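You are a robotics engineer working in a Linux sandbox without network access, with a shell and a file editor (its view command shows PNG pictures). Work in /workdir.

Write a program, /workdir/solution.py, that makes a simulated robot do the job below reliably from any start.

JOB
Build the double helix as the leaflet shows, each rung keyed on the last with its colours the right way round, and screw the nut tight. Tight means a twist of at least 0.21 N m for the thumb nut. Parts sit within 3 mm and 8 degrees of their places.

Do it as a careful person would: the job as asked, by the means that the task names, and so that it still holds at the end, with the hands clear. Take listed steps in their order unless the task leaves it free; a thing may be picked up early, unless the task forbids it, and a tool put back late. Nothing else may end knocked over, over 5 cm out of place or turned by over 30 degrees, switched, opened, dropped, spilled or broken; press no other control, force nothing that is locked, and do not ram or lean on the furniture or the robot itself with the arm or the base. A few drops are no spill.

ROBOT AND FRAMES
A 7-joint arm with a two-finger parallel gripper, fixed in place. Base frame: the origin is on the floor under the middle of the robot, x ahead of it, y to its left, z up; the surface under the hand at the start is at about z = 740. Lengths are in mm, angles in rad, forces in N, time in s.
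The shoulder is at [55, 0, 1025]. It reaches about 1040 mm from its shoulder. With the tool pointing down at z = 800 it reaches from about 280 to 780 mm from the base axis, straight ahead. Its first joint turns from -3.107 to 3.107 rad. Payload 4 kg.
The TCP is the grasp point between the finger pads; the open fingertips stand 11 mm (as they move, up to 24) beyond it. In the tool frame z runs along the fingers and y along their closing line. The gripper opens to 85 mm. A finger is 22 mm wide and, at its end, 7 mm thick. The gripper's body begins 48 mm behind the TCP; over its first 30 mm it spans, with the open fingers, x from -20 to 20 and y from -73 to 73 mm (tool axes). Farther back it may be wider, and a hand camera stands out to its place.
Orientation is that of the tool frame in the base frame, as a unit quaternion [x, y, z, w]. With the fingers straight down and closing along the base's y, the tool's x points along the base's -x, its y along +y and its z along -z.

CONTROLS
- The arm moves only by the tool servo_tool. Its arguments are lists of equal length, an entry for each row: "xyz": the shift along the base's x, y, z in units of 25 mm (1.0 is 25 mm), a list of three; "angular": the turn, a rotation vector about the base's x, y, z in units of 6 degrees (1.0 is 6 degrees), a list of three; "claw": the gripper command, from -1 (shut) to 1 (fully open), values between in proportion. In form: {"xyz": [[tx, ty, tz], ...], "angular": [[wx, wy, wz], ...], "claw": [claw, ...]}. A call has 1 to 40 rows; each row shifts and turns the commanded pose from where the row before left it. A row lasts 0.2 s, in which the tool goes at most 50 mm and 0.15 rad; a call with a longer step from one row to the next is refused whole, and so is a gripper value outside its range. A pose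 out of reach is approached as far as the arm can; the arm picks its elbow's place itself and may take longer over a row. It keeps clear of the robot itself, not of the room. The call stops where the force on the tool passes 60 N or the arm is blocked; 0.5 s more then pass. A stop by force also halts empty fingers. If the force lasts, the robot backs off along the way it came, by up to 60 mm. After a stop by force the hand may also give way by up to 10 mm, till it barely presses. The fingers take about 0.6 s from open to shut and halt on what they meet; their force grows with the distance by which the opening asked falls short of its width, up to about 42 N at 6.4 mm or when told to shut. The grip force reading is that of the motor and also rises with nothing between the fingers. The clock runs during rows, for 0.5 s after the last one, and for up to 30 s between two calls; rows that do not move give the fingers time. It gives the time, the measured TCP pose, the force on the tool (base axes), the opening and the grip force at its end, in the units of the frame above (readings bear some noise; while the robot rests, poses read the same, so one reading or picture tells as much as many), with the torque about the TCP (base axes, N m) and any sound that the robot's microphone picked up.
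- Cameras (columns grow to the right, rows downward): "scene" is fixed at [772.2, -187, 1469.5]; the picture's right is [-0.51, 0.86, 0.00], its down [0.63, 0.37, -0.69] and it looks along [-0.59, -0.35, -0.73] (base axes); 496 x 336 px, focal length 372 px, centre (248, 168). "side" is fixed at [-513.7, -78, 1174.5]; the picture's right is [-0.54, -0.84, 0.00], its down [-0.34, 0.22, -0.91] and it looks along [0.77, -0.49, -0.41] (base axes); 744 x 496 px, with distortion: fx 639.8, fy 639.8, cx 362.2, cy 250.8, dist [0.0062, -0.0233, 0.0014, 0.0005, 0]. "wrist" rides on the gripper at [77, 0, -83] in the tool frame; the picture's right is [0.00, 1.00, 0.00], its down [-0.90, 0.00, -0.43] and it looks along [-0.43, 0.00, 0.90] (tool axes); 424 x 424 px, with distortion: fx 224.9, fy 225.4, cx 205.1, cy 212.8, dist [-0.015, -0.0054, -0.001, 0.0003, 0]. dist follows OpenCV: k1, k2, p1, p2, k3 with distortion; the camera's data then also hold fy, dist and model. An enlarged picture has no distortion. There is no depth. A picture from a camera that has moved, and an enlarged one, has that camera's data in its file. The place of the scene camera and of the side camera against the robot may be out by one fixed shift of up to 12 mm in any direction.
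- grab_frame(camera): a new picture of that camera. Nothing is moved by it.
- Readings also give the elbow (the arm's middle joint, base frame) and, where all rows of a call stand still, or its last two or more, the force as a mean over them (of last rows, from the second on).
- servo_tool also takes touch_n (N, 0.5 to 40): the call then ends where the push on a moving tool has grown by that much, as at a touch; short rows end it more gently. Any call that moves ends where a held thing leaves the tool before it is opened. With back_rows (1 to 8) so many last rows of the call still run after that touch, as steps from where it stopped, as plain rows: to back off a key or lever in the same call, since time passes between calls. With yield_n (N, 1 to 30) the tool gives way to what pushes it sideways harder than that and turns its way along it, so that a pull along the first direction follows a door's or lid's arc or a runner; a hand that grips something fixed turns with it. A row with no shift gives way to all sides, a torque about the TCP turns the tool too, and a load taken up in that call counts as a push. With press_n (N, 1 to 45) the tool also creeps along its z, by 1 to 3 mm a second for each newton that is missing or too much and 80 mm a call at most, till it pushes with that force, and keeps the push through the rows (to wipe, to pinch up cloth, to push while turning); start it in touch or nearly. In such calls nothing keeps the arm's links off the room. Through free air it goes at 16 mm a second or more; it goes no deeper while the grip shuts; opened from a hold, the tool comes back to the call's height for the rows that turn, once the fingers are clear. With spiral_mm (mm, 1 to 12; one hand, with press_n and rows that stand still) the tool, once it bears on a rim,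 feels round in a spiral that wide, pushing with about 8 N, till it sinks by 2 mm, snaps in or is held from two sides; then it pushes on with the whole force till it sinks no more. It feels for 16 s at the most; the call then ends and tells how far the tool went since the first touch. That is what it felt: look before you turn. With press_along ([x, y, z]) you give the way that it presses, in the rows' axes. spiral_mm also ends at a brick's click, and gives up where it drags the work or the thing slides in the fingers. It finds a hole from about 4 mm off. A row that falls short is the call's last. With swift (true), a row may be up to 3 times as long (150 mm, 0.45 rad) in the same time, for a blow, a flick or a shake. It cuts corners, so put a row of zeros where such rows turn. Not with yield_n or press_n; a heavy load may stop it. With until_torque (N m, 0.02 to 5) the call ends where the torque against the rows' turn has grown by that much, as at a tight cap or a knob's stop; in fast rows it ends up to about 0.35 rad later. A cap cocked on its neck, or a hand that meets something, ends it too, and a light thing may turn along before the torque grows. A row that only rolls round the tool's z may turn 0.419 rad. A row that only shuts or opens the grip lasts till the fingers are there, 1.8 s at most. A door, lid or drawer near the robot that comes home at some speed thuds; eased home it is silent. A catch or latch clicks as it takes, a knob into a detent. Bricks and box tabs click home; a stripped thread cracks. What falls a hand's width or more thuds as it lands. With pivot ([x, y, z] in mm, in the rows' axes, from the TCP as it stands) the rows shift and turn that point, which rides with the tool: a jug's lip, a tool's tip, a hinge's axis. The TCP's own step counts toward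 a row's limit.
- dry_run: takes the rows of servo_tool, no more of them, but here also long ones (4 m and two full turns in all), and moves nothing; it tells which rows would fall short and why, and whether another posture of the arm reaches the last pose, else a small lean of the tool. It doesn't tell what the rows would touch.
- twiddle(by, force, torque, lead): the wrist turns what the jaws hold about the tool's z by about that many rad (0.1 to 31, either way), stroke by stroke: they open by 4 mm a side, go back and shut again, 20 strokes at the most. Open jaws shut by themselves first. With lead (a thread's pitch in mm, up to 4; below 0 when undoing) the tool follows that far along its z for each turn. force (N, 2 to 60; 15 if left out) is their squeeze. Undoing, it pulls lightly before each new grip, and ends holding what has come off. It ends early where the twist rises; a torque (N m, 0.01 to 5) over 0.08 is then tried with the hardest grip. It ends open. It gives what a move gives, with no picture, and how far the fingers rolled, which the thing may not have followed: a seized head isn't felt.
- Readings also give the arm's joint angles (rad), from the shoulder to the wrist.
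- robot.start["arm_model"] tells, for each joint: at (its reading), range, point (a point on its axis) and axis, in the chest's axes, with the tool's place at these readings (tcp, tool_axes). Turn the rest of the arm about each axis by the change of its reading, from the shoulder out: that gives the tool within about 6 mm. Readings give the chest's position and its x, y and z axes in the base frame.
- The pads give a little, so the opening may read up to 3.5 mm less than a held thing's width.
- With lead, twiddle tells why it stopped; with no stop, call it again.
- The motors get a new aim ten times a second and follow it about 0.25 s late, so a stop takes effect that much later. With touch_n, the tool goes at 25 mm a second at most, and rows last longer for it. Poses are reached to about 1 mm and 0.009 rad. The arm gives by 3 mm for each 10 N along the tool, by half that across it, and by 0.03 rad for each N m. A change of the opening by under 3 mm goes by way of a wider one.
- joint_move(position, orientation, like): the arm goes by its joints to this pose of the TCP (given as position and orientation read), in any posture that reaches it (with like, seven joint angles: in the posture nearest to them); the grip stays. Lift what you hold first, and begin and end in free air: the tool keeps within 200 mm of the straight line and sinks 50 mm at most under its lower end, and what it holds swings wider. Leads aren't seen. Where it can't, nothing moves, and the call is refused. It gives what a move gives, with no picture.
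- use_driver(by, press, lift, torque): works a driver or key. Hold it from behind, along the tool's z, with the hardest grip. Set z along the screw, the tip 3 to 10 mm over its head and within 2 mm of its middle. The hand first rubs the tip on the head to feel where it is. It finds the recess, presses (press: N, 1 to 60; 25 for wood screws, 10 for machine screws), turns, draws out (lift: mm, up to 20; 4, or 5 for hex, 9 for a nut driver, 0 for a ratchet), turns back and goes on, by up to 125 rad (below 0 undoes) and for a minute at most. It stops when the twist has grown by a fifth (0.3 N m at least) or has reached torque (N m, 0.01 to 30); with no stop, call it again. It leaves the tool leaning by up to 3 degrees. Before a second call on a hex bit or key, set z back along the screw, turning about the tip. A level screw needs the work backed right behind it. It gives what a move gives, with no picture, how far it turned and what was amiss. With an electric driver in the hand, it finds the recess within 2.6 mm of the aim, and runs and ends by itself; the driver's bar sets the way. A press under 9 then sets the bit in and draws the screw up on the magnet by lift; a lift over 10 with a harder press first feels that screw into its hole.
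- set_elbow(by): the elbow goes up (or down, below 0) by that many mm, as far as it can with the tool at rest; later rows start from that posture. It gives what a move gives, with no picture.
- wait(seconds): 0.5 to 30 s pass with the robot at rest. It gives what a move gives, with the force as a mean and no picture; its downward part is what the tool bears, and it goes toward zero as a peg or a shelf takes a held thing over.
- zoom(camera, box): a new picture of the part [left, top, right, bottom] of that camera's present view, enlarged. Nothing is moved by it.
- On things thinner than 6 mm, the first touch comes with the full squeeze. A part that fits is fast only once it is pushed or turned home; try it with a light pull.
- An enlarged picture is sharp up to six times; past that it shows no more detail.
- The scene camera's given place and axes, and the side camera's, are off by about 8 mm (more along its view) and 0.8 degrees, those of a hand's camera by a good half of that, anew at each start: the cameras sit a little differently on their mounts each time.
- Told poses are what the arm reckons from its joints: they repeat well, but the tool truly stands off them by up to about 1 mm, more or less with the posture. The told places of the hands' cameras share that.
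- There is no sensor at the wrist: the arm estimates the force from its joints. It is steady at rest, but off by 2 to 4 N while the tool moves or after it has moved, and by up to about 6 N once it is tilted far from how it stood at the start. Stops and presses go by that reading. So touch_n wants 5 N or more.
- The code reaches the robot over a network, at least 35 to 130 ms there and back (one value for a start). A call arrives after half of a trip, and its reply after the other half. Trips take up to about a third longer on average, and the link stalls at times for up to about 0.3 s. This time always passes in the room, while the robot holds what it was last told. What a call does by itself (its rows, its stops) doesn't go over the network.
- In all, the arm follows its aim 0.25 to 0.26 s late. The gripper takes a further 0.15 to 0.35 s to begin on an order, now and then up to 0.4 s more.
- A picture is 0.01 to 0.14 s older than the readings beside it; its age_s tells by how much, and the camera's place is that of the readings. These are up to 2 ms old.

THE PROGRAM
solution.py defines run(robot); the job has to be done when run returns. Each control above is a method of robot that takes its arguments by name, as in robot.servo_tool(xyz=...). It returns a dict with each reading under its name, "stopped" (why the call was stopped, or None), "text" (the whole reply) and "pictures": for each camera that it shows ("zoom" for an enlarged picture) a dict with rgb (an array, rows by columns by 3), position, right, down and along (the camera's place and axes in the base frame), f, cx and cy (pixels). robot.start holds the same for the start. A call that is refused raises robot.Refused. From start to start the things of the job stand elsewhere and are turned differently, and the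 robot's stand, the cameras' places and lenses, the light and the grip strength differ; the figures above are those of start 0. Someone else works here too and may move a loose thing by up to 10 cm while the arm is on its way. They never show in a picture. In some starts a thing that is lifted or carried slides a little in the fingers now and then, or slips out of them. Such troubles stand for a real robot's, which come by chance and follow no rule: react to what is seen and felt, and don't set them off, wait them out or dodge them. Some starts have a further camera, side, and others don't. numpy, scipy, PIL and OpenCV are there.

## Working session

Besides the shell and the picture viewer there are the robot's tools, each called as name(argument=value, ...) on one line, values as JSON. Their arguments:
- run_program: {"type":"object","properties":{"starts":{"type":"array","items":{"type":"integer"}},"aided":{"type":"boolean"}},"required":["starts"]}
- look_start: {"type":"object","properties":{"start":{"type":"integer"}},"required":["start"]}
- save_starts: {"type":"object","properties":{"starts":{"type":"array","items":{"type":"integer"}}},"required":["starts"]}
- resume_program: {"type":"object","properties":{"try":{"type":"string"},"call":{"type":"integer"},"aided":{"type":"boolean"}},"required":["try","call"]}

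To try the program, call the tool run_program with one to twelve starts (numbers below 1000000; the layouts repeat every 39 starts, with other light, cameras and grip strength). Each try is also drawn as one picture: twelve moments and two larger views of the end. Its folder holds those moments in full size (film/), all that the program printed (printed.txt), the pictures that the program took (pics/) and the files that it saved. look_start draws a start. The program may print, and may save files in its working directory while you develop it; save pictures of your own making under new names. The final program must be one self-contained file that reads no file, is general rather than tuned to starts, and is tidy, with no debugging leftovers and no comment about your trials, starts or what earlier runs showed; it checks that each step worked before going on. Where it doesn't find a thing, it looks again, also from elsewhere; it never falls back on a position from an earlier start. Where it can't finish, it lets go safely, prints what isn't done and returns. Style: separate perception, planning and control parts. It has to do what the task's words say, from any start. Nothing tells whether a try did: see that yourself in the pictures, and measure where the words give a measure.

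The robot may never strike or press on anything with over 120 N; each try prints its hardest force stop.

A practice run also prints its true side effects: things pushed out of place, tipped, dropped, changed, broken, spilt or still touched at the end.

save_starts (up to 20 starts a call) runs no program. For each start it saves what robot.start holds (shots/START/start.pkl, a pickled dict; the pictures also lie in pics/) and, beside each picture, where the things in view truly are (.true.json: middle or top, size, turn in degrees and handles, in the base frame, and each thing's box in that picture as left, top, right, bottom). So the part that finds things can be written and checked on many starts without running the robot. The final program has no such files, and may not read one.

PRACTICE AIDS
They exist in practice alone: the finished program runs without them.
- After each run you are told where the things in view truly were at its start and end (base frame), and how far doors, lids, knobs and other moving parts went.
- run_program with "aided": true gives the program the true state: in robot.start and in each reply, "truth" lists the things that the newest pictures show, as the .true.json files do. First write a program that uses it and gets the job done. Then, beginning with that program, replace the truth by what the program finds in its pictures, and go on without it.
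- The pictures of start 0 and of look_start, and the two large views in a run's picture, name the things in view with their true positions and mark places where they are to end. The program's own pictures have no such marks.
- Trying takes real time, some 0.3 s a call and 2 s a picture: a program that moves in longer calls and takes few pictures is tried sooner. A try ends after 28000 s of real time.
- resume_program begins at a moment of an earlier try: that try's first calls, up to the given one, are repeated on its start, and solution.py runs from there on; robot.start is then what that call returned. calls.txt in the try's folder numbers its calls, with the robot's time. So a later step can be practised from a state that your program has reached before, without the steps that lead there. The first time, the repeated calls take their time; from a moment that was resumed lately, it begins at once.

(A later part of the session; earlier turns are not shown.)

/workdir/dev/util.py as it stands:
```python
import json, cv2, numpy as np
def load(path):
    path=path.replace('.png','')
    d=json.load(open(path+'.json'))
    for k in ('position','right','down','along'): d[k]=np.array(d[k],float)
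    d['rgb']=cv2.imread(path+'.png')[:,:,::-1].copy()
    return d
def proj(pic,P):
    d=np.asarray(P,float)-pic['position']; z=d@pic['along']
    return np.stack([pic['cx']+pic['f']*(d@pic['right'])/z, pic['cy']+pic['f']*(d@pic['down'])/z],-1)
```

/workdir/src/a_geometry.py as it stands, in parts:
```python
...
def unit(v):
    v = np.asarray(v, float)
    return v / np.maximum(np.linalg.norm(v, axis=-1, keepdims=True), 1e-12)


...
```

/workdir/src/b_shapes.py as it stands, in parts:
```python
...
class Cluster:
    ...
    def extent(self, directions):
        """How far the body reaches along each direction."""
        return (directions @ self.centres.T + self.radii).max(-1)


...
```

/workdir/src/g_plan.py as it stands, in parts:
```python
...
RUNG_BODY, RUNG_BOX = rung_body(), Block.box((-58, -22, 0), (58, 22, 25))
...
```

resume_program(try="021_start5", call=272, aided=true)

```text
start 5: the program ran to its end; ended at 1903 s after 850 calls; force stops 0; side effects: none; picture: runs/028_start5/film.png
truly, at the start (base frame, mm): helix stand middle [441.0, -276.0, 847.0], turned -118.0 degrees; red and yellow rung middle [330.0, -101.0, 752.0], turned -71.0 degrees; green and blue rung middle [120.0, -368.0, 753.0], turned 152.0 degrees; red and yellow rung middle [342.0, -376.0, 753.0], turned -46.0 degrees; green and blue rung middle [521.0, 59.0, 753.0], turned 125.0 degrees; green and blue rung middle [233.0, -224.0, 753.0], turned -41.0 degrees; red and yellow rung middle [565.0, -216.0, 753.0], turned 132.0 degrees; green and blue rung middle [183.0, -287.0, 753.0], turned 144.0 degrees; red and yellow rung middle [308.0, -478.0, 753.0], turned -35.0 degrees; red and yellow rung middle [646.0, -158.0, 753.0], turned -43.0 degrees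; green and blue rung middle [420.0, -49.0, 753.0], turned -39.0 degrees; thumb nut middle [655.0, -5.0, 749.0], turned 130.0 degrees; helix leaflet middle [586.0, -519.0, 873.0], turned -145.0 degrees
truly, at the end (base frame, mm): helix stand middle [441.0, -276.0, 847.0], turned -118.0 degrees; red and yellow rung middle [398.0, -59.0, 753.0], turned -32.0 degrees; green and blue rung middle [494.0, -200.0, 755.0], turned -69.0 degrees; red and yellow rung middle [337.0, -411.0, 753.0], turned 119.0 degrees; green and blue rung middle [641.0, -75.0, 753.0], turned 150.0 degrees; green and blue rung middle [566.0, 12.0, 753.0], turned -3.0 degrees; red and yellow rung middle [203.0, -359.0, 753.0], turned 63.0 degrees; green and blue rung middle [307.0, -203.0, 753.0], turned -91.0 degrees; red and yellow rung middle [323.0, -482.0, 753.0], turned -166.0 degrees; red and yellow rung middle [646.0, -158.0, 753.0], turned -44.0 degrees; green and blue rung middle [424.0, -47.0, 753.0], turned -45.0 degrees; thumb nut middle [541.0, -56.0, 749.0], turned 150.0 degrees; helix leaflet middle [586.0, -519.0, 873.0], turned -145.0 degrees
en <423.4 -46.8 739.6|0.0 0.0 -43.8>] [green <306.6 -202.2 739.6|0.0 0.0 -89.9>] [red <336.3 -412.1 739.6|0.0 0.0 119.5>] [red <398.1 -58.5 739.6|0.0 0.0 -31.7>] [green <491.0 -200.8 739.6|0.0 0.0 -70.3>] [nut <541.3 -55.7 739.3|0.0 0.0 0.4>]]
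travel True t1883 <448.0 -50.9 1034.3|-0.4 -19.9 -7.3> e[-0.1  1.  -1. ] F[0.4, -2.5, -1.5] o85.1 j[ 1.8 -0.8  1.1  2.  -2.2 -1.4  2.1]   [414.91 0.83 0.74 0.00]
travel True t1888 <349.4 -262.7 1035.0|-0.2 -19.9 -42.2> e[ 0.1  1.1 -0.3] F[-0.5, -0.2, -1.5] o85.1 j[ 1.3 -0.9  1.1  2.  -2.1 -1.5  2. ]   [414.91 0.83 0.74 -0.00]
travel True t1893 <533.0 -219.5 1034.3|-0.2 -20.0 -25.0> e[ 0.2  1.  -1. ] F[-2.0, 0.1, -0.4] o85.1 j[ 1.8 -0.9  1.4  1.6 -2.  -1.5  2.2]   [513.22 0.89 0.78 0.00]
#131 from_all_round all round green 0.80 <481.9 -204.6 753.7|-86.2 -6.3 -68.7> 86.43
TRUTH [('red a', [398.0, -59.0, 753.0], -32.0, 2), ('green', [494.0, -200.0, 755.0], -69.0, 86), ('red a', [323.0, -482.0, 753.0], -166.0, 4)]
FALLEN [[green <481.9 -204.6 753.7|-86.2 -6.3 -68.7> 86.43]] False
?? short t1898 <509.4 -195.3 1000.1|-1.8 -8.8 29.9> e[0. 0. 0.] F[0.3, -0.8, -0.8] o22.8 j[ 2.1 -1.4  0.9  1.6 -1.8 -2.1  3.1]  ['out of reach, approached as far as the arm can: row 10 (row 10: joint 6, 7 at its end (1 is at the shoulder); short by 4.0 mm and 0.035 rad)'] <472.6 -165.1 825.8|-3.6 7.9 111.3> None
travel False t1899 <509.5 -195.3 1000.6|-1.8 -8.7 29.8> e[0.1 0.  0.5] F[-0.9, -0.4, -1.3] o22.8 j[ 2.1 -1.4  0.9  1.6 -1.8 -2.1  3.1]   [415.67 0.50 0.47 2.17]
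?? short t1900 <508.1 -194.5 1000.8|-1.8 -8.7 29.8> e[0. 0. 0.] F[1.2, -0.5, -1.4] o22.8 j[ 2.1 -1.4  0.9  1.6 -1.8 -2.1  3.1]  ['out of reach, approached as far as the arm can: row 1 (row 1: joint 6, 7 at its end (1 is at the shoulder); short by 2.0 mm and 0.087 rad)'] <472.6 -165.1 825.8|-3.6 7.9 111.3> None
travel False t1901 <508.2 -194.4 1000.8|-1.8 -8.7 29.8> e[0.1 0.1 0. ] F[0.6, 0.1, -1.6] o22.8 j[ 2.1 -1.4  0.9  1.6 -1.8 -2.1  3.1]   [415.67 0.50 0.47 2.17]
?? short t1902 <508.3 -193.9 1000.1|-1.7 -8.7 30.2> e[0. 0. 0.] F[-0.3, -0.9, 0.3] o22.8 j[ 2.1 -1.4  0.9  1.6 -1.8 -2.1  3.1]  ['out of reach, approached as far as the arm can: row 1 (row 1: joint 6, 7 at its end (1 is at the shoulder); short by 2.0 mm and 0.087 rad)'] <472.6 -165.1 825.8|-3.6 7.9 111.3> None
travel False t1903 <508.3 -194.0 1000.4|-1.7 -8.7 30.2> e[ 0.  -0.1  0.3] F[-0.9, -0.6, -0.6] o22.8 j[ 2.1 -1.4  0.9  1.6 -1.8 -2.1  3.1]   [415.67 0.50 0.47 2.17]
Setback the hand did not get where it was sent
```

```bash
cd /workdir && grep -v "^stock\|nut travel\|^travel True\|leaflet" runs/028_start5/printed.txt | sed 's/ e\[[^]]*\]//' | cut -c1-190 | head -120
```

```text
#4 from_all_round all round red 0.86 <336.3 -411.1 739.7|-0.2 -0.0 119.2> 0.25
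all round red 0.88 <323.1 -481.5 740.3|0.1 3.7 -165.5> 3.65
all round green 0.78 <351.9 -375.0 753.6|-86.5 -6.4 127.7> 86.67
#5 from_all_round all round red 0.83 <336.2 -411.1 739.6|-0.1 -0.0 119.2> 0.15
all round red 0.87 <323.0 -481.4 740.6|-0.1 3.5 -165.5> 3.51
all round green 0.77 <351.8 -375.0 753.6|-86.5 -6.4 127.7> 86.64
all round green 0.77 <351.8 -375.0 753.6|-86.5 -6.4 127.7> 86.64
#6 from_all_round all round red 0.81 <336.2 -411.1 739.7|-0.2 0.0 119.2> 0.23
all round red 0.81 <323.0 -481.4 740.6|-0.2 3.6 -165.5> 3.61
all round green 0.76 <351.8 -375.0 753.7|-86.4 -6.3 127.6> 86.62
all round green 0.76 <351.8 -375.0 753.7|-86.4 -6.3 127.6> 86.62
all round green 0.76 <351.8 -375.0 753.7|-86.4 -6.3 127.6> 86.62
#7 from_all_round all round red 0.76 <336.3 -411.0 739.5|-0.3 -0.1 119.3> 0.34
all round green 0.76 <351.9 -375.0 753.5|-86.1 -6.4 127.7> 86.32
all round green 0.84 <412.2 -302.9 777.2|-9.3 6.8 -90.8> 168.49
#8 from_all_round all round red 0.80 <336.2 -411.0 739.4|-0.3 -0.2 119.2> 0.41
all round green 0.78 <351.9 -375.0 753.4|-86.3 -6.4 127.7> 86.46
all round green 0.85 <412.2 -302.9 777.2|-9.3 6.8 -90.8> 168.49
#9 from_all_round all round red 0.80 <336.2 -411.1 739.7|-0.3 -0.1 119.2> 0.31
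all round green 0.76 <351.8 -375.0 753.5|-86.3 -6.3 127.6> 86.52
all round green 0.85 <412.2 -302.9 777.3|-9.3 6.8 -90.8> 168.47
all round green 0.85 <412.2 -302.9 777.3|-9.3 6.8 -90.8> 168.47
all round nut 0.88 <489.2 -263.4 755.7|0.9 0.8 10.2> 1.21
TRUTH [('red a', [398.0, -61.0, 753.0], -33.0, 2), ('green', [411.0, -302.0, 765.0], -91.0, 169), ('green', [423.0, -185.0, 757.0], 59.0, 25), ('green', [343.0, -383.0, 755.0], 128.0, 86), (
FALLEN [[green <351.8 -375.0 753.5|-86.3 -6.3 127.6> 86.52] [green <412.2 -302.9 777.3|-9.3 6.8 -90.8> 168.47] [green <412.2 -302.9 777.3|-9.3 6.8 -90.8> 168.47] [nut <489.2 -263.4 755.7|0.9
#10 neighbours #11 measure measure fallen nut 0.91 <489.5 -263.5 756.2|0.0 0.1 9.6>
shut t596 <492.1 -259.3 785.4|0.0 15.0 54.8> F[-1.6, -0.9, 0.8] o32.0 j[-0.5  0.8 -0.2  1.6  0.6  0.9  0.9]  
#12 held held 0.98 <2.7 -0.2 30.5|11.0 10.1 46.3>
#13 held held 1.00 <2.4 0.1 30.0|10.9 10.2 46.4>
put t606 <539.1 -51.0 769.3|-0.3 15.0 105.2> F[-2.2, -1.2, 4.9] o32.0 j[-0.2  0.8 -0.4  1.8  0.9  0.7  1.1]   0.00 <-0.0 -0.3 0.0|-0.0 0.0 -0.2>
#14 neighbours #15 measure measure fallen green 0.73 <351.6 -375.0 753.3|-86.0 -6.5 127.7>
shut t623 <325.6 -355.5 782.9|3.9 11.6 129.0> F[-1.0, 0.4, 0.6] o9.9 j[-1.2  0.7 -0.5  2.1  1.   0.4  2.2]  
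#16 held held 0.88 <-25.0 9.7 35.0|89.6 15.3 1.3>
#17 held held 0.72 <-25.2 9.2 36.0|89.7 16.2 0.9>
put t636 <594.6 1.7 773.1|60.0 0.1 18.7> F[1.5, 0.4, 2.4] o9.9 j[-0.5  1.4 -0.4  0.8 -0.4  1.7  0.7]   29.10 <0.4 -0.9 0.6|-0.2 0.0 0.1>
#18 nut #19 measure measure nut 0.82 <0.1 0.1 -0.1|-0.0 0.0 0.0> 0.00
#20 from_all_round all round green 0.91 <412.2 -303.1 777.1|-9.1 6.7 -90.8> 168.69
#21 from_all_round all round green 0.90 <412.2 -303.1 777.1|-9.2 6.7 -90.9> 168.61
#22 from_all_round all round green 0.88 <412.1 -303.1 777.2|-9.2 6.7 -90.9> 168.57
all round green 0.88 <412.1 -303.1 777.2|-9.2 6.7 -90.9> 168.56
#23 from_all_round all round green 0.89 <565.4 12.0 740.0|-0.1 0.2 -3.4> 0.21
#24 from_all_round all round green 0.88 <565.4 12.0 740.0|0.0 0.2 -3.4> 0.18
#25 from_all_round all round green 0.89 <565.4 12.0 740.0|0.0 0.2 -3.4> 0.16
#26 from_all_round all round red 0.81 <645.7 -157.8 738.9|0.3 0.1 -43.8> 0.34
all round red 0.70 <602.8 -165.9 752.8|-86.5 -6.5 108.6> 86.72
TRUTH [('red a', [398.0, -61.0, 753.0], -33.0, 2), ('green', [411.0, -302.0, 765.0], -91.0, 169), ('green', [423.0, -185.0, 757.0], 59.0, 25), ('red a', [592.0, -170.0, 755.0], 109.0, 86), (
FALLEN [[red <602.8 -165.9 752.8|-86.5 -6.5 108.6> 86.72] [green <412.1 -303.1 777.2|-9.2 6.7 -90.9> 168.57] [green <412.1 -303.1 777.2|-9.2 6.7 -90.9> 168.56]] False
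#27 neighbours #28 measure measure fallen red 0.71 <603.1 -166.3 753.8|-86.0 -6.4 108.6>
shut t747 <605.2 -200.5 772.1|-4.0 7.6 -71.5> F[-1.0, 0.0, 0.8] o9.9 j[-0.4  1.   0.1  1.1 -0.1  1.2 -0.8]  
#29 held held 0.90 <-29.4 -12.3 19.9|-89.8 -1.8 1.9>
#30 held held 0.77 <-29.3 -11.9 18.2|89.6 -2.5 1.8>
put t760 <202.5 -386.6 775.8|-61.9 -11.8 -116.0> F[-0.6, 1.5, 2.3] o9.9 j[-0.7  1.3  0.5  1.1  0.1  1.7 -1.2]   31.12 <0.3 0.4 0.7|0.1 0.3 0.1>
#33 nut #34 measure measure nut 0.97 <0.2 0.2 -0.2|0.0 -0.0 -0.8> 0.00
#35 from_all_round all round green 0.89 <412.2 -303.0 776.6|-9.3 6.8 -90.8> 168.50
#36 from_all_round all round red 0.90 <202.7 -359.0 739.9|0.4 -0.0 63.4> 0.44
TRUTH [('red a', [398.0, -61.0, 753.0], -33.0, 2), ('green', [411.0, -302.0, 765.0], -91.0, 169), ('green', [423.0, -185.0, 757.0], 59.0, 25), ('green', [495.0, -149.0, 755.0], 130.0, 86), (
FALLEN [[green <412.2 -303.0 776.6|-9.3 6.8 -90.8> 168.50]] False
#37 neighbours #38 measure measure fallen green 0.80 <412.1 -303.3 777.6|-9.2 6.6 -90.8>
shut t829 <413.4 -338.7 784.3|-9.8 26.2 -94.2> F[0.3, -0.5, 3.0] o14.0 j[-0.6  1.1  0.7  1.2 -0.7  1.6 -0.3]  
#39 held held 0.90 <-28.8 0.4 22.0|-1.2 19.2 -1.0>
#40 held held 0.81 <-28.7 1.1 21.6|-1.7 19.2 -1.7>
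put t840 <333.3 -185.3 834.1|-0.7 -63.1 -130.8> F[-0.8, -1.8, 0.4] o14.0 j[ 0.8  1.5  1.4  1.8 -0.4  1.2 -1.6]   97.76 <0.7 -0.9 -0.4|0.2 0.1 -0.4>
#41 nut #42 measure measure nut 0.82 <0.0 0.1 0.2|-0.0 0.0 -0.7> 0.00
#43 from_all_round all round green 0.91 <276.7 -238.5 763.6|22.9 -7.1 -118.2> 156.00
all round green 0.88 <426.0 -189.4 746.0|-23.2 9.4 59.0> 25.04
TRUTH [('red a', [398.0, -61.0, 753.0], -33.0, 2), ('green', [281.0, -242.0, 752.0], -118.0, 156), ('green', [423.0, -185.0, 757.0], 59.0, 25), ('green', [495.0, -149.0, 755.0], 130.0, 86), 
FALLEN [[green <276.7 -238.5 763.6|22.9 -7.1 -118.2> 156.00] [green <426.0 -189.4 746.0|-23.2 9.4 59.0> 25.04]] False
#44 neighbours #45 measure measure fallen green 0.95 <426.2 -189.5 746.0|-23.2 9.1 59.1>
shut t899 <435.0 -150.2 769.7|-25.4 26.9 50.8> F[0.3, -1.2, 3.1] o14.0 j[ 2.7 -0.9  2.4  2.2  1.6  1.2 -0.5]  
#46 held held 0.88 <-21.5 -0.1 42.6|-0.5 19.8 0.0>
#47 held held 0.92 <-21.6 0.2 42.5|-0.2 19.8 -0.1>
put t910 <611.1 -58.6 772.2|0.4 20.0 150.2> F[-1.0, -0.4, 2.8] o14.0 j[ 2.5 -1.   2.1  1.8  1.5  0.9  1.5]   0.00 <-0.7 -0.4 -0.0|0.2 0.2 0.2>
#48 neighbours #49 measure measure fallen green 0.90 <276.9 -238.1 763.3|22.8 -7.1 -118.3>
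shut t935 <256.9 -269.7 773.2|28.3 36.0 -96.9> F[-0.5, 0.1, -0.1] o14.0 j[ 1.2 -1.   2.6  2.  -0.3  0.8 -0.1]  
#50 held held 0.89 <-20.4 1.3 32.5|-1.9 49.2 -2.4>
#51 held held 0.79 <-18.9 0.8 35.1|-1.7 51.7 -1.7>
put t950 <304.7 -243.3 822.5|0.1 -63.5 62.6> F[-2.1, 0.6, 3.7] o14.0 j[ 1.1 -1.5  1.9  1.7  0.4  1.3  1.8]   65.26 <1.4 -0.7 1.3|0.1 0.5 0.1>
#54 nut #55 measure measure nut 0.94 <-0.2 0.0 0.0|-0.0 -0.0 0.2> 0.00
#56 from_all_round all round green 0.89 <355.2 -256.9 762.8|-23.1 7.2 -84.3> 155.80
TRUTH [('red a', [398.0, -61.0, 753.0], -33.0, 2), ('green', [351.0, -256.0, 752.0], -84.0, 156), ('green', [495.0, -148.0, 755.0], 130.0, 86), ('red a', [323.0, -482.0, 753.0], -166.0, 4)]
FALLEN [[green <355.2 -256.9 762.8|-23.1 7.2 -84.3> 155.80]] False
#57 neighbours #58 measure measure fallen green 0.89 <355.3 -257.7 763.4|-22.9 7.1 -84.3>
shut t1011 <353.1 -217.1 772.7|31.4 43.1 123.1> F[-1.5, -0.1, -0.8] o14.0 j[0.7 1.1 0.8 2.2 0.5 0.3 1.3]  
#59 held held 0.90 <-18.6 -0.1 37.9|-0.4 57.2 -0.1>
#60 held held 0.85 <-18.2 -0.1 37.2|-0.4 57.2 -0.3>
put t1031 <389.2 -159.5 818.7|-0.1 -63.3 -149.6> F[-0.7, -0.3, 2.6] o14.0 j[ 0.6  1.7  1.6  1.4 -0.6  1.8 -1.6]   59.75 <0.3 -0.2 0.9|0.0 0.3 -0.0>
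#61 nut #62 measure measure nut 0.78 <0.1 0.3 0.2|-0.0 0.0 1.0> 0.00
#63 from_all_round all round green 0.90 <350.7 -114.2 763.5|22.7 -7.0 -142.8> 156.21
#64 from_all_round all round green 0.90 <350.7 -114.2 763.6|22.7 -7.1 -142.8> 156.27
all round green 0.90 <350.7 -114.2 763.6|22.7 -7.1 -142.8> 156.27
TRUTH [('red a', [398.0, -61.0, 753.0], -33.0, 2), ('green', [353.0, -119.0, 752.0], -143.0, 156), ('green', [495.0, -148.0, 755.0], 130.0, 86), ('red a', [323.0, -482.0, 753.0], -166.0, 4)]
FALLEN [[green <350.7 -114.2 763.6|22.7 -7.1 -142.8> 156.27] [green <350.7 -114.2 763.6|22.7 -7.1 -142.8> 156.27]] False
#65 neighbours #66 measure measure fallen green 0.79 <350.8 -115.2 763.1|23.0 -7.2 -142.8>
shut t1099 <376.6 -89.5 769.7|-25.3 25.3 28.8> F[-1.1, -1.5, 1.0] o14.0 j[ 2.8 -0.9  2.4  2.1  1.2  1.2 -0.7]  
#67 held held 0.77 <-28.6 1.5 23.2|-0.5 19.8 -1.3>
#68 held held 0.87 <-28.7 1.0 22.8|-0.6 19.5 -1.5>
put t1113 <545.1 -159.7 834.6|0.3 -63.0 -101.0> F[-1.4, -0.4, 3.2] o14.0 j[ 3.  -1.2  2.6  1.5  1.4  1.7 -2.7]   97.49 <0.6 -0.5 0.3|-0.2 0.0 0.2>
#69 nut #70 measure measure nut 0.78 <0.1 0.2 2.1|0.0 0.0 59.4> 0.00
#71 from_all_round all round red 0.89 <398.3 -59.4 740.1|-0.1 -2.2 -32.3> 2.25
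all round green 0.84 <423.1 -46.6 739.4|0.1 0.1 -44.8> 0.16
#72 from_all_round all round red 0.88 <645.6 -158.0 739.4|0.0 0.3 -43.7> 0.31
all round green 0.89 <533.7 -241.2 771.2|23.9 2.0 62.8> 156.07
all round green 0.81 <501.2 -137.0 753.7|-86.4 -6.6 130.1> 86.57
TRUTH [('red a', [398.0, -59.0, 753.0], -32.0, 2), ('green', [530.0, -239.0, 760.0], 63.0, 157), ('green', [492.0, -145.0, 755.0], 130.0, 86), ('red a', [323.0, -482.0, 753.0], -166.0, 4), (
FALLEN [[green <533.7 -241.2 771.2|23.9 2.0 62.8> 156.07] [green <501.2 -137.0 753.7|-86.4 -6.6 130.1> 86.57]] False
#73 neighbours #74 measure measure fallen green 0.70 <501.4 -137.1 753.5|-86.1 -6.5 130.1>
shut t1187 <474.2 -119.4 780.4|3.7 11.9 131.5> F[-0.6, 0.2, 0.4] o9.9 j[ 2.2 -1.4  1.6  2.1  1.6  1.6  1.2]  
#75 held held 0.89 <-24.8 10.6 33.1|89.3 16.0 -0.1>
#76 held held 0.80 <-25.5 9.2 33.9|89.4 16.3 0.9>
put t1203 <300.8 -230.4 771.9|60.0 -0.0 -71.0> F[-0.5, 0.0, 0.1] o9.9 j[ 0.7 -1.6  2.   2.3  0.9  0.5 -0.4]   29.35 <1.0 -0.2 0.6|-0.1 -0.2 0.2>
#79 nut #80 measure measure nut 0.94 <-0.2 -0.2 0.4|-0.0 -0.0 0.2> 0.00
#81 from_all_round all round green 0.90 <533.5 -241.1 771.5|23.8 1.9 62.9> 156.14
#82 from_all_round all round green 0.83 <306.3 -202.5 739.9|-0.1 -0.1 -90.8> 0.18
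TRUTH [('red a', [398.0, -59.0, 753.0], -32.0, 2), ('green', [530.0, -239.0, 760.0], 63.0, 157), ('red a', [323.0, -482.0, 753.0], -166.0, 4)]
FALLEN [[green <533.5 -241.1 771.5|23.8 1.9 62.9> 156.14]] False
#83 neighbours #84 measure measure fallen green 0.88 <533.6 -241.1 771.5|23.3 2.0 63.0>
shut t1273 <518.3 -276.2 778.3|-30.5 41.1 -140.4> F[-1.4, -0.3, 1.4] o14.0 j[ 1.9 -1.5  2.2  0.9  0.2  1.6 -1.6]  
#85 held held 0.76 <-20.4 1.3 33.5|-0.9 49.3 -1.6>
#86 held held 0.78 <-19.0 0.7 35.7|-1.9 52.4 -1.8>
put t1286 <559.8 -183.6 823.2|-0.5 -63.1 -86.6> F[-2.1, -0.9, 1.9] o14.0 j[ 2.9 -1.1  2.5  1.7  1.6  1.7 -2.7]   64.58 <2.1 0.1 0.9|0.4 0.1 -0.1>
```

```bash
cd /workdir && python - <<'EOF'
import re,glob,numpy as np
np.set_printoptions(precision=1,suppress=True,linewidth=200)
for f in sorted(glob.glob('runs/022*/printed.txt')+glob.glob('runs/01[5-9]*/printed.txt')):
    J=np.array([[float(x) for x in m.split()] for m in re.findall(r' j\[([^\]]*)\]',open(f).read())])
    if len(J): print(f[5:16],len(J),J.min(0),J.max(0),J[-1])
EOF
grep "^travel\|nut travel\|^put\|^shut" runs/028_start5/printed.txt | sed 's/ e\[.*j\[/ j[/' | cut -c1-130 | sed -n '68,112p'
```

```text
015_start0/ 3 [-1.2  0.7  0.4  1.2 -0.5  1.3 -2. ] [-1.   0.7  0.8  1.2 -0.2  1.4 -0.3] [-1.2  0.7  0.4  1.2 -0.2  1.3 -0.3]
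016_start0/ 2 [-1.2  0.7  0.4  1.2 -0.2  1.3 -0.3] [-1.2  0.7  0.4  1.2 -0.2  1.3 -0.3] [-1.2  0.7  0.4  1.2 -0.2  1.3 -0.3]
017_start0/ 4 [-1.   0.7  0.7  1.2 -0.5  1.3 -1.6] [-1.   0.7  0.7  1.2 -0.4  1.4 -1.4] [-1.   0.7  0.7  1.2 -0.4  1.3 -1.4]
018_start0/ 7 [-1.2  0.7  0.4  1.2 -0.3  1.3 -0.5] [-1.1  0.7  0.4  1.2 -0.2  1.3 -0.3] [-1.1  0.7  0.4  1.2 -0.3  1.3 -0.5]
019_start1/ 89 [-1.9  0.  -0.2  0.4 -1.3  0.2 -2.5] [-0.6  1.4  1.5  2.2  0.7  1.8  2.7] [-0.6  0.6  1.5  1.8 -0.7  1.3 -2.5]
019_start2/ 158 [-2.   0.1 -0.8  0.4 -1.   0.3 -2.6] [-0.2  1.3  1.3  2.   1.3  1.9  2.7] [-1.3  1.   0.2  0.6 -0.1  1.6  0.1]
022_start10 94 [-1.7 -0.2 -1.3  0.5 -0.5  0.2 -3.1] [-0.2  1.3  0.6  2.   1.6  1.9  2.3] [-0.6  0.7  0.2  1.  -0.1  1.4 -0.2]
022_start11 96 [-2.1 -0.2 -0.9  0.7 -1.3  0.1 -2.8] [-0.9  1.2  1.1  2.1  1.   1.7  2.8] [-1.1  0.6  0.6  1.3 -0.3  1.3 -0.8]
022_start12 95 [-2.2 -0.2 -1.3  0.4 -0.5  0.2 -2.7] [-1.1  1.3  0.7  2.   1.4  2.   2.5] [-1.2  0.8  0.3  1.  -0.2  1.4 -0.2]
022_start15 97 [-1.7 -0.2 -0.5  0.4 -1.4  0.3 -2.4] [-0.8  1.3  1.1  2.   0.7  1.9  2.9] [-1.4  0.9  0.2  0.6 -0.2  1.6 -0.1]
022_start6/ 94 [-1.5 -0.2 -0.2  0.5 -1.5  0.2 -2.7] [-0.6  1.3  1.6  2.1  0.3  1.9  3.1] [-1.1  0.7  0.3  1.1 -0.2  1.3 -0.1]
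022_start7/ 109 [-1.9 -0.2 -0.7  0.6 -1.3  0.4 -2.7] [-0.8  1.1  1.   2.   1.1  1.9  2.6] [-1.2  0.6  0.3  1.2 -0.2  1.3  0.2]
022_start8/ 98 [-1.9 -0.2 -1.1  0.6 -0.6  0.3 -3. ] [-0.6  1.2  0.7  2.   1.3  1.8  2.4] [-1.2  0.7  0.3  1.  -0.2  1.4 -0.1]
022_start9/ 100 [-0.8 -0.3  0.   1.  -1.6  0.2 -2.6] [0.3 1.2 1.9 2.1 0.4 1.8 2.6] [-0.5  0.6  0.4  1.3 -0.2  1.3 -0.7]
put t910 <611.1 -58.6 772.2|0.4 20.0 150.2> j[ 2.5 -1.   2.1  1.8  1.5  0.9  1.5]   0.00 <-0.7 -0.4 -0.0|0.2 0.2 0.2>
travel True t930 <227.0 -295.5 812.4|28.0 36.5 -96.5> j[ 1.2 -0.9  2.7  1.9 -0.3  1.  -0.1]   [441.20 1.13 0.72 0.21]
shut t935 <256.9 -269.7 773.2|28.3 36.0 -96.9> j[ 1.2 -1.   2.6  2.  -0.3  0.8 -0.1]  
travel True t946 <306.1 -241.5 877.5|0.5 -63.0 63.5> j[ 1.1 -1.4  1.8  1.7  0.3  1.4  1.8]   [505.76 1.56 0.82 2.78]
put t950 <304.7 -243.3 822.5|0.1 -63.5 62.6> j[ 1.1 -1.5  1.9  1.7  0.4  1.3  1.8]   65.26 <1.4 -0.7 1.3|0.1 0.5 0.1>
travel True t962 <231.4 -411.6 1135.5|0.1 -20.4 -67.4> j[-0.2  0.1  1.1  1.6 -0.1  1.2  0.1]   [525.83 1.16 0.92 0.00]
#52 nut travel True t969 <408.0 -252.1 1126.2|-0.2 -43.0 -35.7> j[ 0.  -0.3  0.5  2.1  0.4  0.6 -0.4]   [394.54 0.55 0.52 -0.00]
#53 nut travel True t973 <420.8 -260.9 1135.5|0.1 -20.4 -35.9> j[ 0.1  0.   0.8  1.6 -0.1  1.2  0.1]   [525.83 1.16 0.92 -0.00]
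travel True t979 <504.4 -33.9 1135.7|0.0 -20.2 -4.2> j[ 0.4  0.1  0.5  1.6 -0.   1.2  0. ]   [525.83 1.16 0.92 0.00]
travel True t985 <356.6 -75.9 1035.4|0.4 -20.3 -14.4> j[ 0.4 -0.3  0.5  2.2  0.2  0.9 -0.3]   [361.48 0.87 0.76 -0.00]
travel True t990 <190.5 -276.2 1035.6|0.4 -20.2 -64.5> j[-0.1 -0.4  0.7  2.2  0.4  1.  -0.5]   [361.48 0.87 0.76 0.00]
travel True t995 <355.5 -243.8 1035.5|0.2 -20.5 -39.6> j[ 0.2 -0.1  0.9  2.   0.1  0.8 -0.1]   [409.59 0.83 0.74 0.00]
travel True t1006 <360.8 -173.0 805.8|31.2 42.7 122.9> j[0.8 1.  0.8 2.2 0.5 0.5 1.3]   [351.33 0.97 0.36 0.63]
shut t1011 <353.1 -217.1 772.7|31.4 43.1 123.1> j[0.7 1.1 0.8 2.2 0.5 0.3 1.3]  
travel True t1028 <389.0 -159.2 873.7|-0.1 -63.0 -149.6> j[ 0.6  1.6  1.7  1.4 -0.5  1.8 -1.6]   [568.92 1.74 0.86 -2.77]
put t1031 <389.2 -159.5 818.7|-0.1 -63.3 -149.6> j[ 0.6  1.7  1.6  1.4 -0.6  1.8 -1.6]   59.75 <0.3 -0.2 0.9|0.0 0.3 -0.0>
travel True t1042 <504.7 -34.4 1134.7|0.2 -19.9 -4.5> j[ 1.2  0.2  1.5  1.6 -0.2  1.2  0.2]   [525.83 1.16 0.92 0.00]
travel True t1049 <407.6 -253.2 1126.2|0.0 -42.9 -35.8> j[ 1.6  0.3  2.6  2.1 -0.6  0.7  0.7]   [394.54 0.55 0.52 -0.00]
travel True t1053 <420.8 -262.6 1134.8|0.2 -20.0 -35.8> j[ 1.5 -0.1  2.1  1.6  0.1  1.2 -0. ]   [525.83 1.16 0.92 -0.00]
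travel True t1058 <230.2 -412.3 1134.8|-0.0 -19.8 -67.1> j[ 1.1 -0.1  2.3  1.6  0.   1.2  0. ]   [525.83 1.16 0.92 0.00]
travel True t1067 <363.6 -33.5 1034.1|-0.1 -20.1 -5.9> j[ 1.8  0.5  2.4  2.2 -0.5  1.1  0.8]   [361.48 0.87 0.76 -0.00]
travel True t1072 <235.5 -250.6 1034.1|0.0 -19.9 -54.5> j[ 1.3  0.3  2.6  2.2 -0.3  0.9  0.5]   [361.48 0.87 0.76 0.00]
travel True t1076 <398.8 -200.2 1034.5|0.2 -19.7 -30.4> j[ 1.4  0.1  2.1  2.  -0.2  0.8  0.2]   [416.84 0.83 0.74 0.00]
travel True t1082 <298.2 -340.4 1034.2|-0.0 -20.0 -54.6> j[ 1.2 -0.   2.2  1.9  0.   0.8  0. ]   [431.72 0.83 0.74 -0.00]
travel True t1094 <382.6 -58.8 815.1|-24.1 25.2 29.4> j[ 2.8 -0.8  2.3  2.1  1.1  1.3 -0.6]   [386.63 0.89 0.60 -0.27]
shut t1099 <376.6 -89.5 769.7|-25.3 25.3 28.8> j[ 2.8 -0.9  2.4  2.1  1.2  1.2 -0.7]  
travel True t1109 <544.9 -158.0 889.5|-0.3 -63.0 -99.1> j[ 3.  -1.   2.5  1.5  1.4  1.8 -2.7]   [542.22 1.43 0.54 -2.50]
put t1113 <545.1 -159.7 834.6|0.3 -63.0 -101.0> j[ 3.  -1.2  2.6  1.5  1.4  1.7 -2.7]   97.49 <0.6 -0.5 0.3|-0.2 0.0 0.2>
travel True t1122 <505.2 -35.2 1136.2|-0.1 -20.1 -4.8> j[ 2.  -0.6  1.2  1.6  0.8  1.5 -0.7]   [525.83 1.16 0.92 0.00]
travel True t1130 <408.4 -253.2 1127.5|-0.1 -42.7 -36.0> j[ 1.2 -0.8  0.9  2.1  1.2  1.3 -1.1]   [394.54 0.55 0.52 -0.00]
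travel True t1133 <421.0 -262.0 1136.2|0.1 -20.1 -36.3> j[ 1.5 -0.7  1.2  1.6  0.9  1.6 -0.8]   [525.83 1.16 0.92 -0.00]
travel True t1138 <230.8 -412.6 1135.9|-0.0 -20.0 -67.7> j[ 1.  -0.8  1.1  1.6  1.   1.7 -0.9]   [525.83 1.16 0.92 0.00]
travel True t1148 <365.3 26.0 1036.8|-0.4 -19.9 5.0> j[ 1.7 -0.6  0.9  2.2  0.8  1.2 -1. ]   [361.48 0.87 0.76 -0.00]
travel True t1153 <260.7 -231.4 1037.0|-0.2 -19.8 -49.2> j[ 1.  -0.8  0.8  2.2  0.9  1.5 -1.2]   [361.48 0.87 0.76 0.00]
travel True t1157 <394.5 -135.8 1037.1|-0.2 -19.9 -22.1> j[ 1.5 -0.7  1.   2.1  0.9  1.3 -1. ]   [394.63 0.84 0.74 -0.00]
travel True t1162 <484.9 -31.2 1037.0|-0.3 -19.8 -4.4> j[ 1.9 -0.7  1.3  1.9  0.9  1.3 -0.9]   [439.85 0.83 0.74 0.00]
travel True t1166 <404.2 -252.5 1037.0|-0.4 -19.9 -36.1> j[ 1.4 -0.8  1.2  1.9  1.   1.3 -1. ]   [439.85 0.83 0.74 -0.00]
travel True t1171 <584.4 -192.7 1036.4|-0.2 -19.7 -20.4> j[ 2.  -0.9  1.5  1.5  1.1  1.4 -0.8]   [543.38 0.93 0.80 -0.00]
travel True t1182 <468.8 -108.2 836.7|2.9 11.8 130.9> j[ 2.2 -1.3  1.4  2.1  1.5  1.7  1.2]   [400.43 0.53 0.47 2.10]
shut t1187 <474.2 -119.4 780.4|3.7 11.9 131.5> j[ 2.2 -1.4  1.6  2.1  1.6  1.6  1.2]  
travel True t1200 <301.1 -229.0 829.3|60.1 -0.0 -71.6> j[ 0.7 -1.5  1.9  2.3  0.8  0.5 -0.5]   [314.38 1.04 0.29 1.61]
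put t1203 <300.8 -230.4 771.9|60.0 -0.0 -71.0> j[ 0.7 -1.6  2.   2.3  0.9  0.5 -0.4]   29.35 <1.0 -0.2 0.6|-0.1 -0.2 0.2>
travel True t1212 <230.6 -412.0 1136.5|-0.4 -19.9 -67.2> j[ 0.8 -0.5  1.4  1.6  0.7  1.4 -0.6]   [525.83 1.16 0.92 0.00]
#77 nut travel True t1219 <407.8 -252.0 1127.8|-0.3 -43.0 -35.6> j[ 0.7 -0.4  0.8  2.1  0.9  0.8 -0.8]   [394.54 0.55 0.52 -0.00]
#78 nut travel True t1223 <421.1 -261.8 1136.5|-0.4 -20.0 -35.7> j[ 1.3 -0.4  1.5  1.6  0.5  1.3 -0.4]   [525.83 1.16 0.92 -0.00]
```

```bash
cd /workdir/dev && cat > t13.py <<'EOF'
from boot import *
from scipy.optimize import minimize
com=np.array([0,0,9.8])
def U(u): return RUNG_BODY.extent(-u)+u@com
def settle(u):
    for it in range(3000):
        d=np.random.randn(24,3)*0.004; c=unit(u+d); e=U(c)
        if e.min()<U(u[None])[0]: u=c[e.argmin()]
    return u
for r in range(0,181,6):
    a=np.radians(r); u=np.array([0,np.sin(a),np.cos(a)])
    s=settle(u); print(r,'U %.1f'%U(u[None])[0],'-> %.0f'%np.degrees(np.arccos(s[2])),s.round(2), 'min over pitch %.2f'%min(U(unit(u+[p,0,0])[None])[0] for p in np.linspace(-.3,.3,61)))
EOF
python t13.py
```

```text
0 U 9.8 -> 0 [0. 0. 1.] min over pitch 9.80
6 U 10.9 -> 0 [-0.  0.  1.] min over pitch 10.91
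12 U 11.9 -> 0 [-0. -0.  1.] min over pitch 11.93
18 U 12.9 -> 0 [-0. -0.  1.] min over pitch 12.83
24 U 13.7 -> 0 [-0.  0.  1.] min over pitch 13.63
30 U 14.4 -> 0 [-0. -0.  1.] min over pitch 14.29
36 U 15.0 -> 0 [0. 0. 1.] min over pitch 14.83
42 U 15.4 -> 0 [0. 0. 1.] min over pitch 15.26
48 U 15.7 -> 0 [0. 0. 1.] min over pitch 15.54
54 U 15.9 -> 0 [ 0. -0.  1.] min over pitch 15.71
60 U 16.0 -> 79 [-0.15  0.97  0.19] min over pitch 15.74
66 U 18.2 -> 79 [-0.15  0.97  0.19] min over pitch 15.63
72 U 20.2 -> 79 [-0.15  0.97  0.19] min over pitch 15.41
78 U 22.0 -> 79 [-0.15  0.97  0.19] min over pitch 15.04
84 U 23.6 -> 79 [-0.15  0.97  0.19] min over pitch 15.81
90 U 25.0 -> 79 [-0.15  0.97  0.19] min over pitch 16.51
96 U 26.2 -> 79 [-0.15  0.97  0.19] min over pitch 17.17
102 U 27.1 -> 79 [-0.15  0.97  0.19] min over pitch 17.59
108 U 27.7 -> 79 [-0.15  0.97  0.19] min over pitch 17.99
114 U 28.1 -> 79 [-0.15  0.97  0.19] min over pitch 18.12
120 U 28.2 -> 79 [-0.15  0.97  0.19] min over pitch 18.24
126 U 28.1 -> 156 [-0.15  0.38 -0.91] min over pitch 18.18
132 U 27.6 -> 156 [-0.15  0.38 -0.91] min over pitch 18.15
138 U 27.0 -> 156 [-0.15  0.38 -0.91] min over pitch 17.82
144 U 26.0 -> 156 [-0.15  0.38 -0.91] min over pitch 17.39
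150 U 24.8 -> 156 [-0.15  0.38 -0.91] min over pitch 16.80
156 U 23.4 -> 156 [-0.15  0.38 -0.91] min over pitch 16.03
162 U 21.7 -> 176 [-0.03  0.07 -1.  ] min over pitch 16.12
168 U 19.9 -> 176 [-0.03  0.07 -1.  ] min over pitch 16.07
174 U 17.9 -> 176 [-0.03  0.07 -1.  ] min over pitch 15.93
180 U 15.7 -> 176 [ 0.03 -0.07 -1.  ] min over pitch 15.70
```

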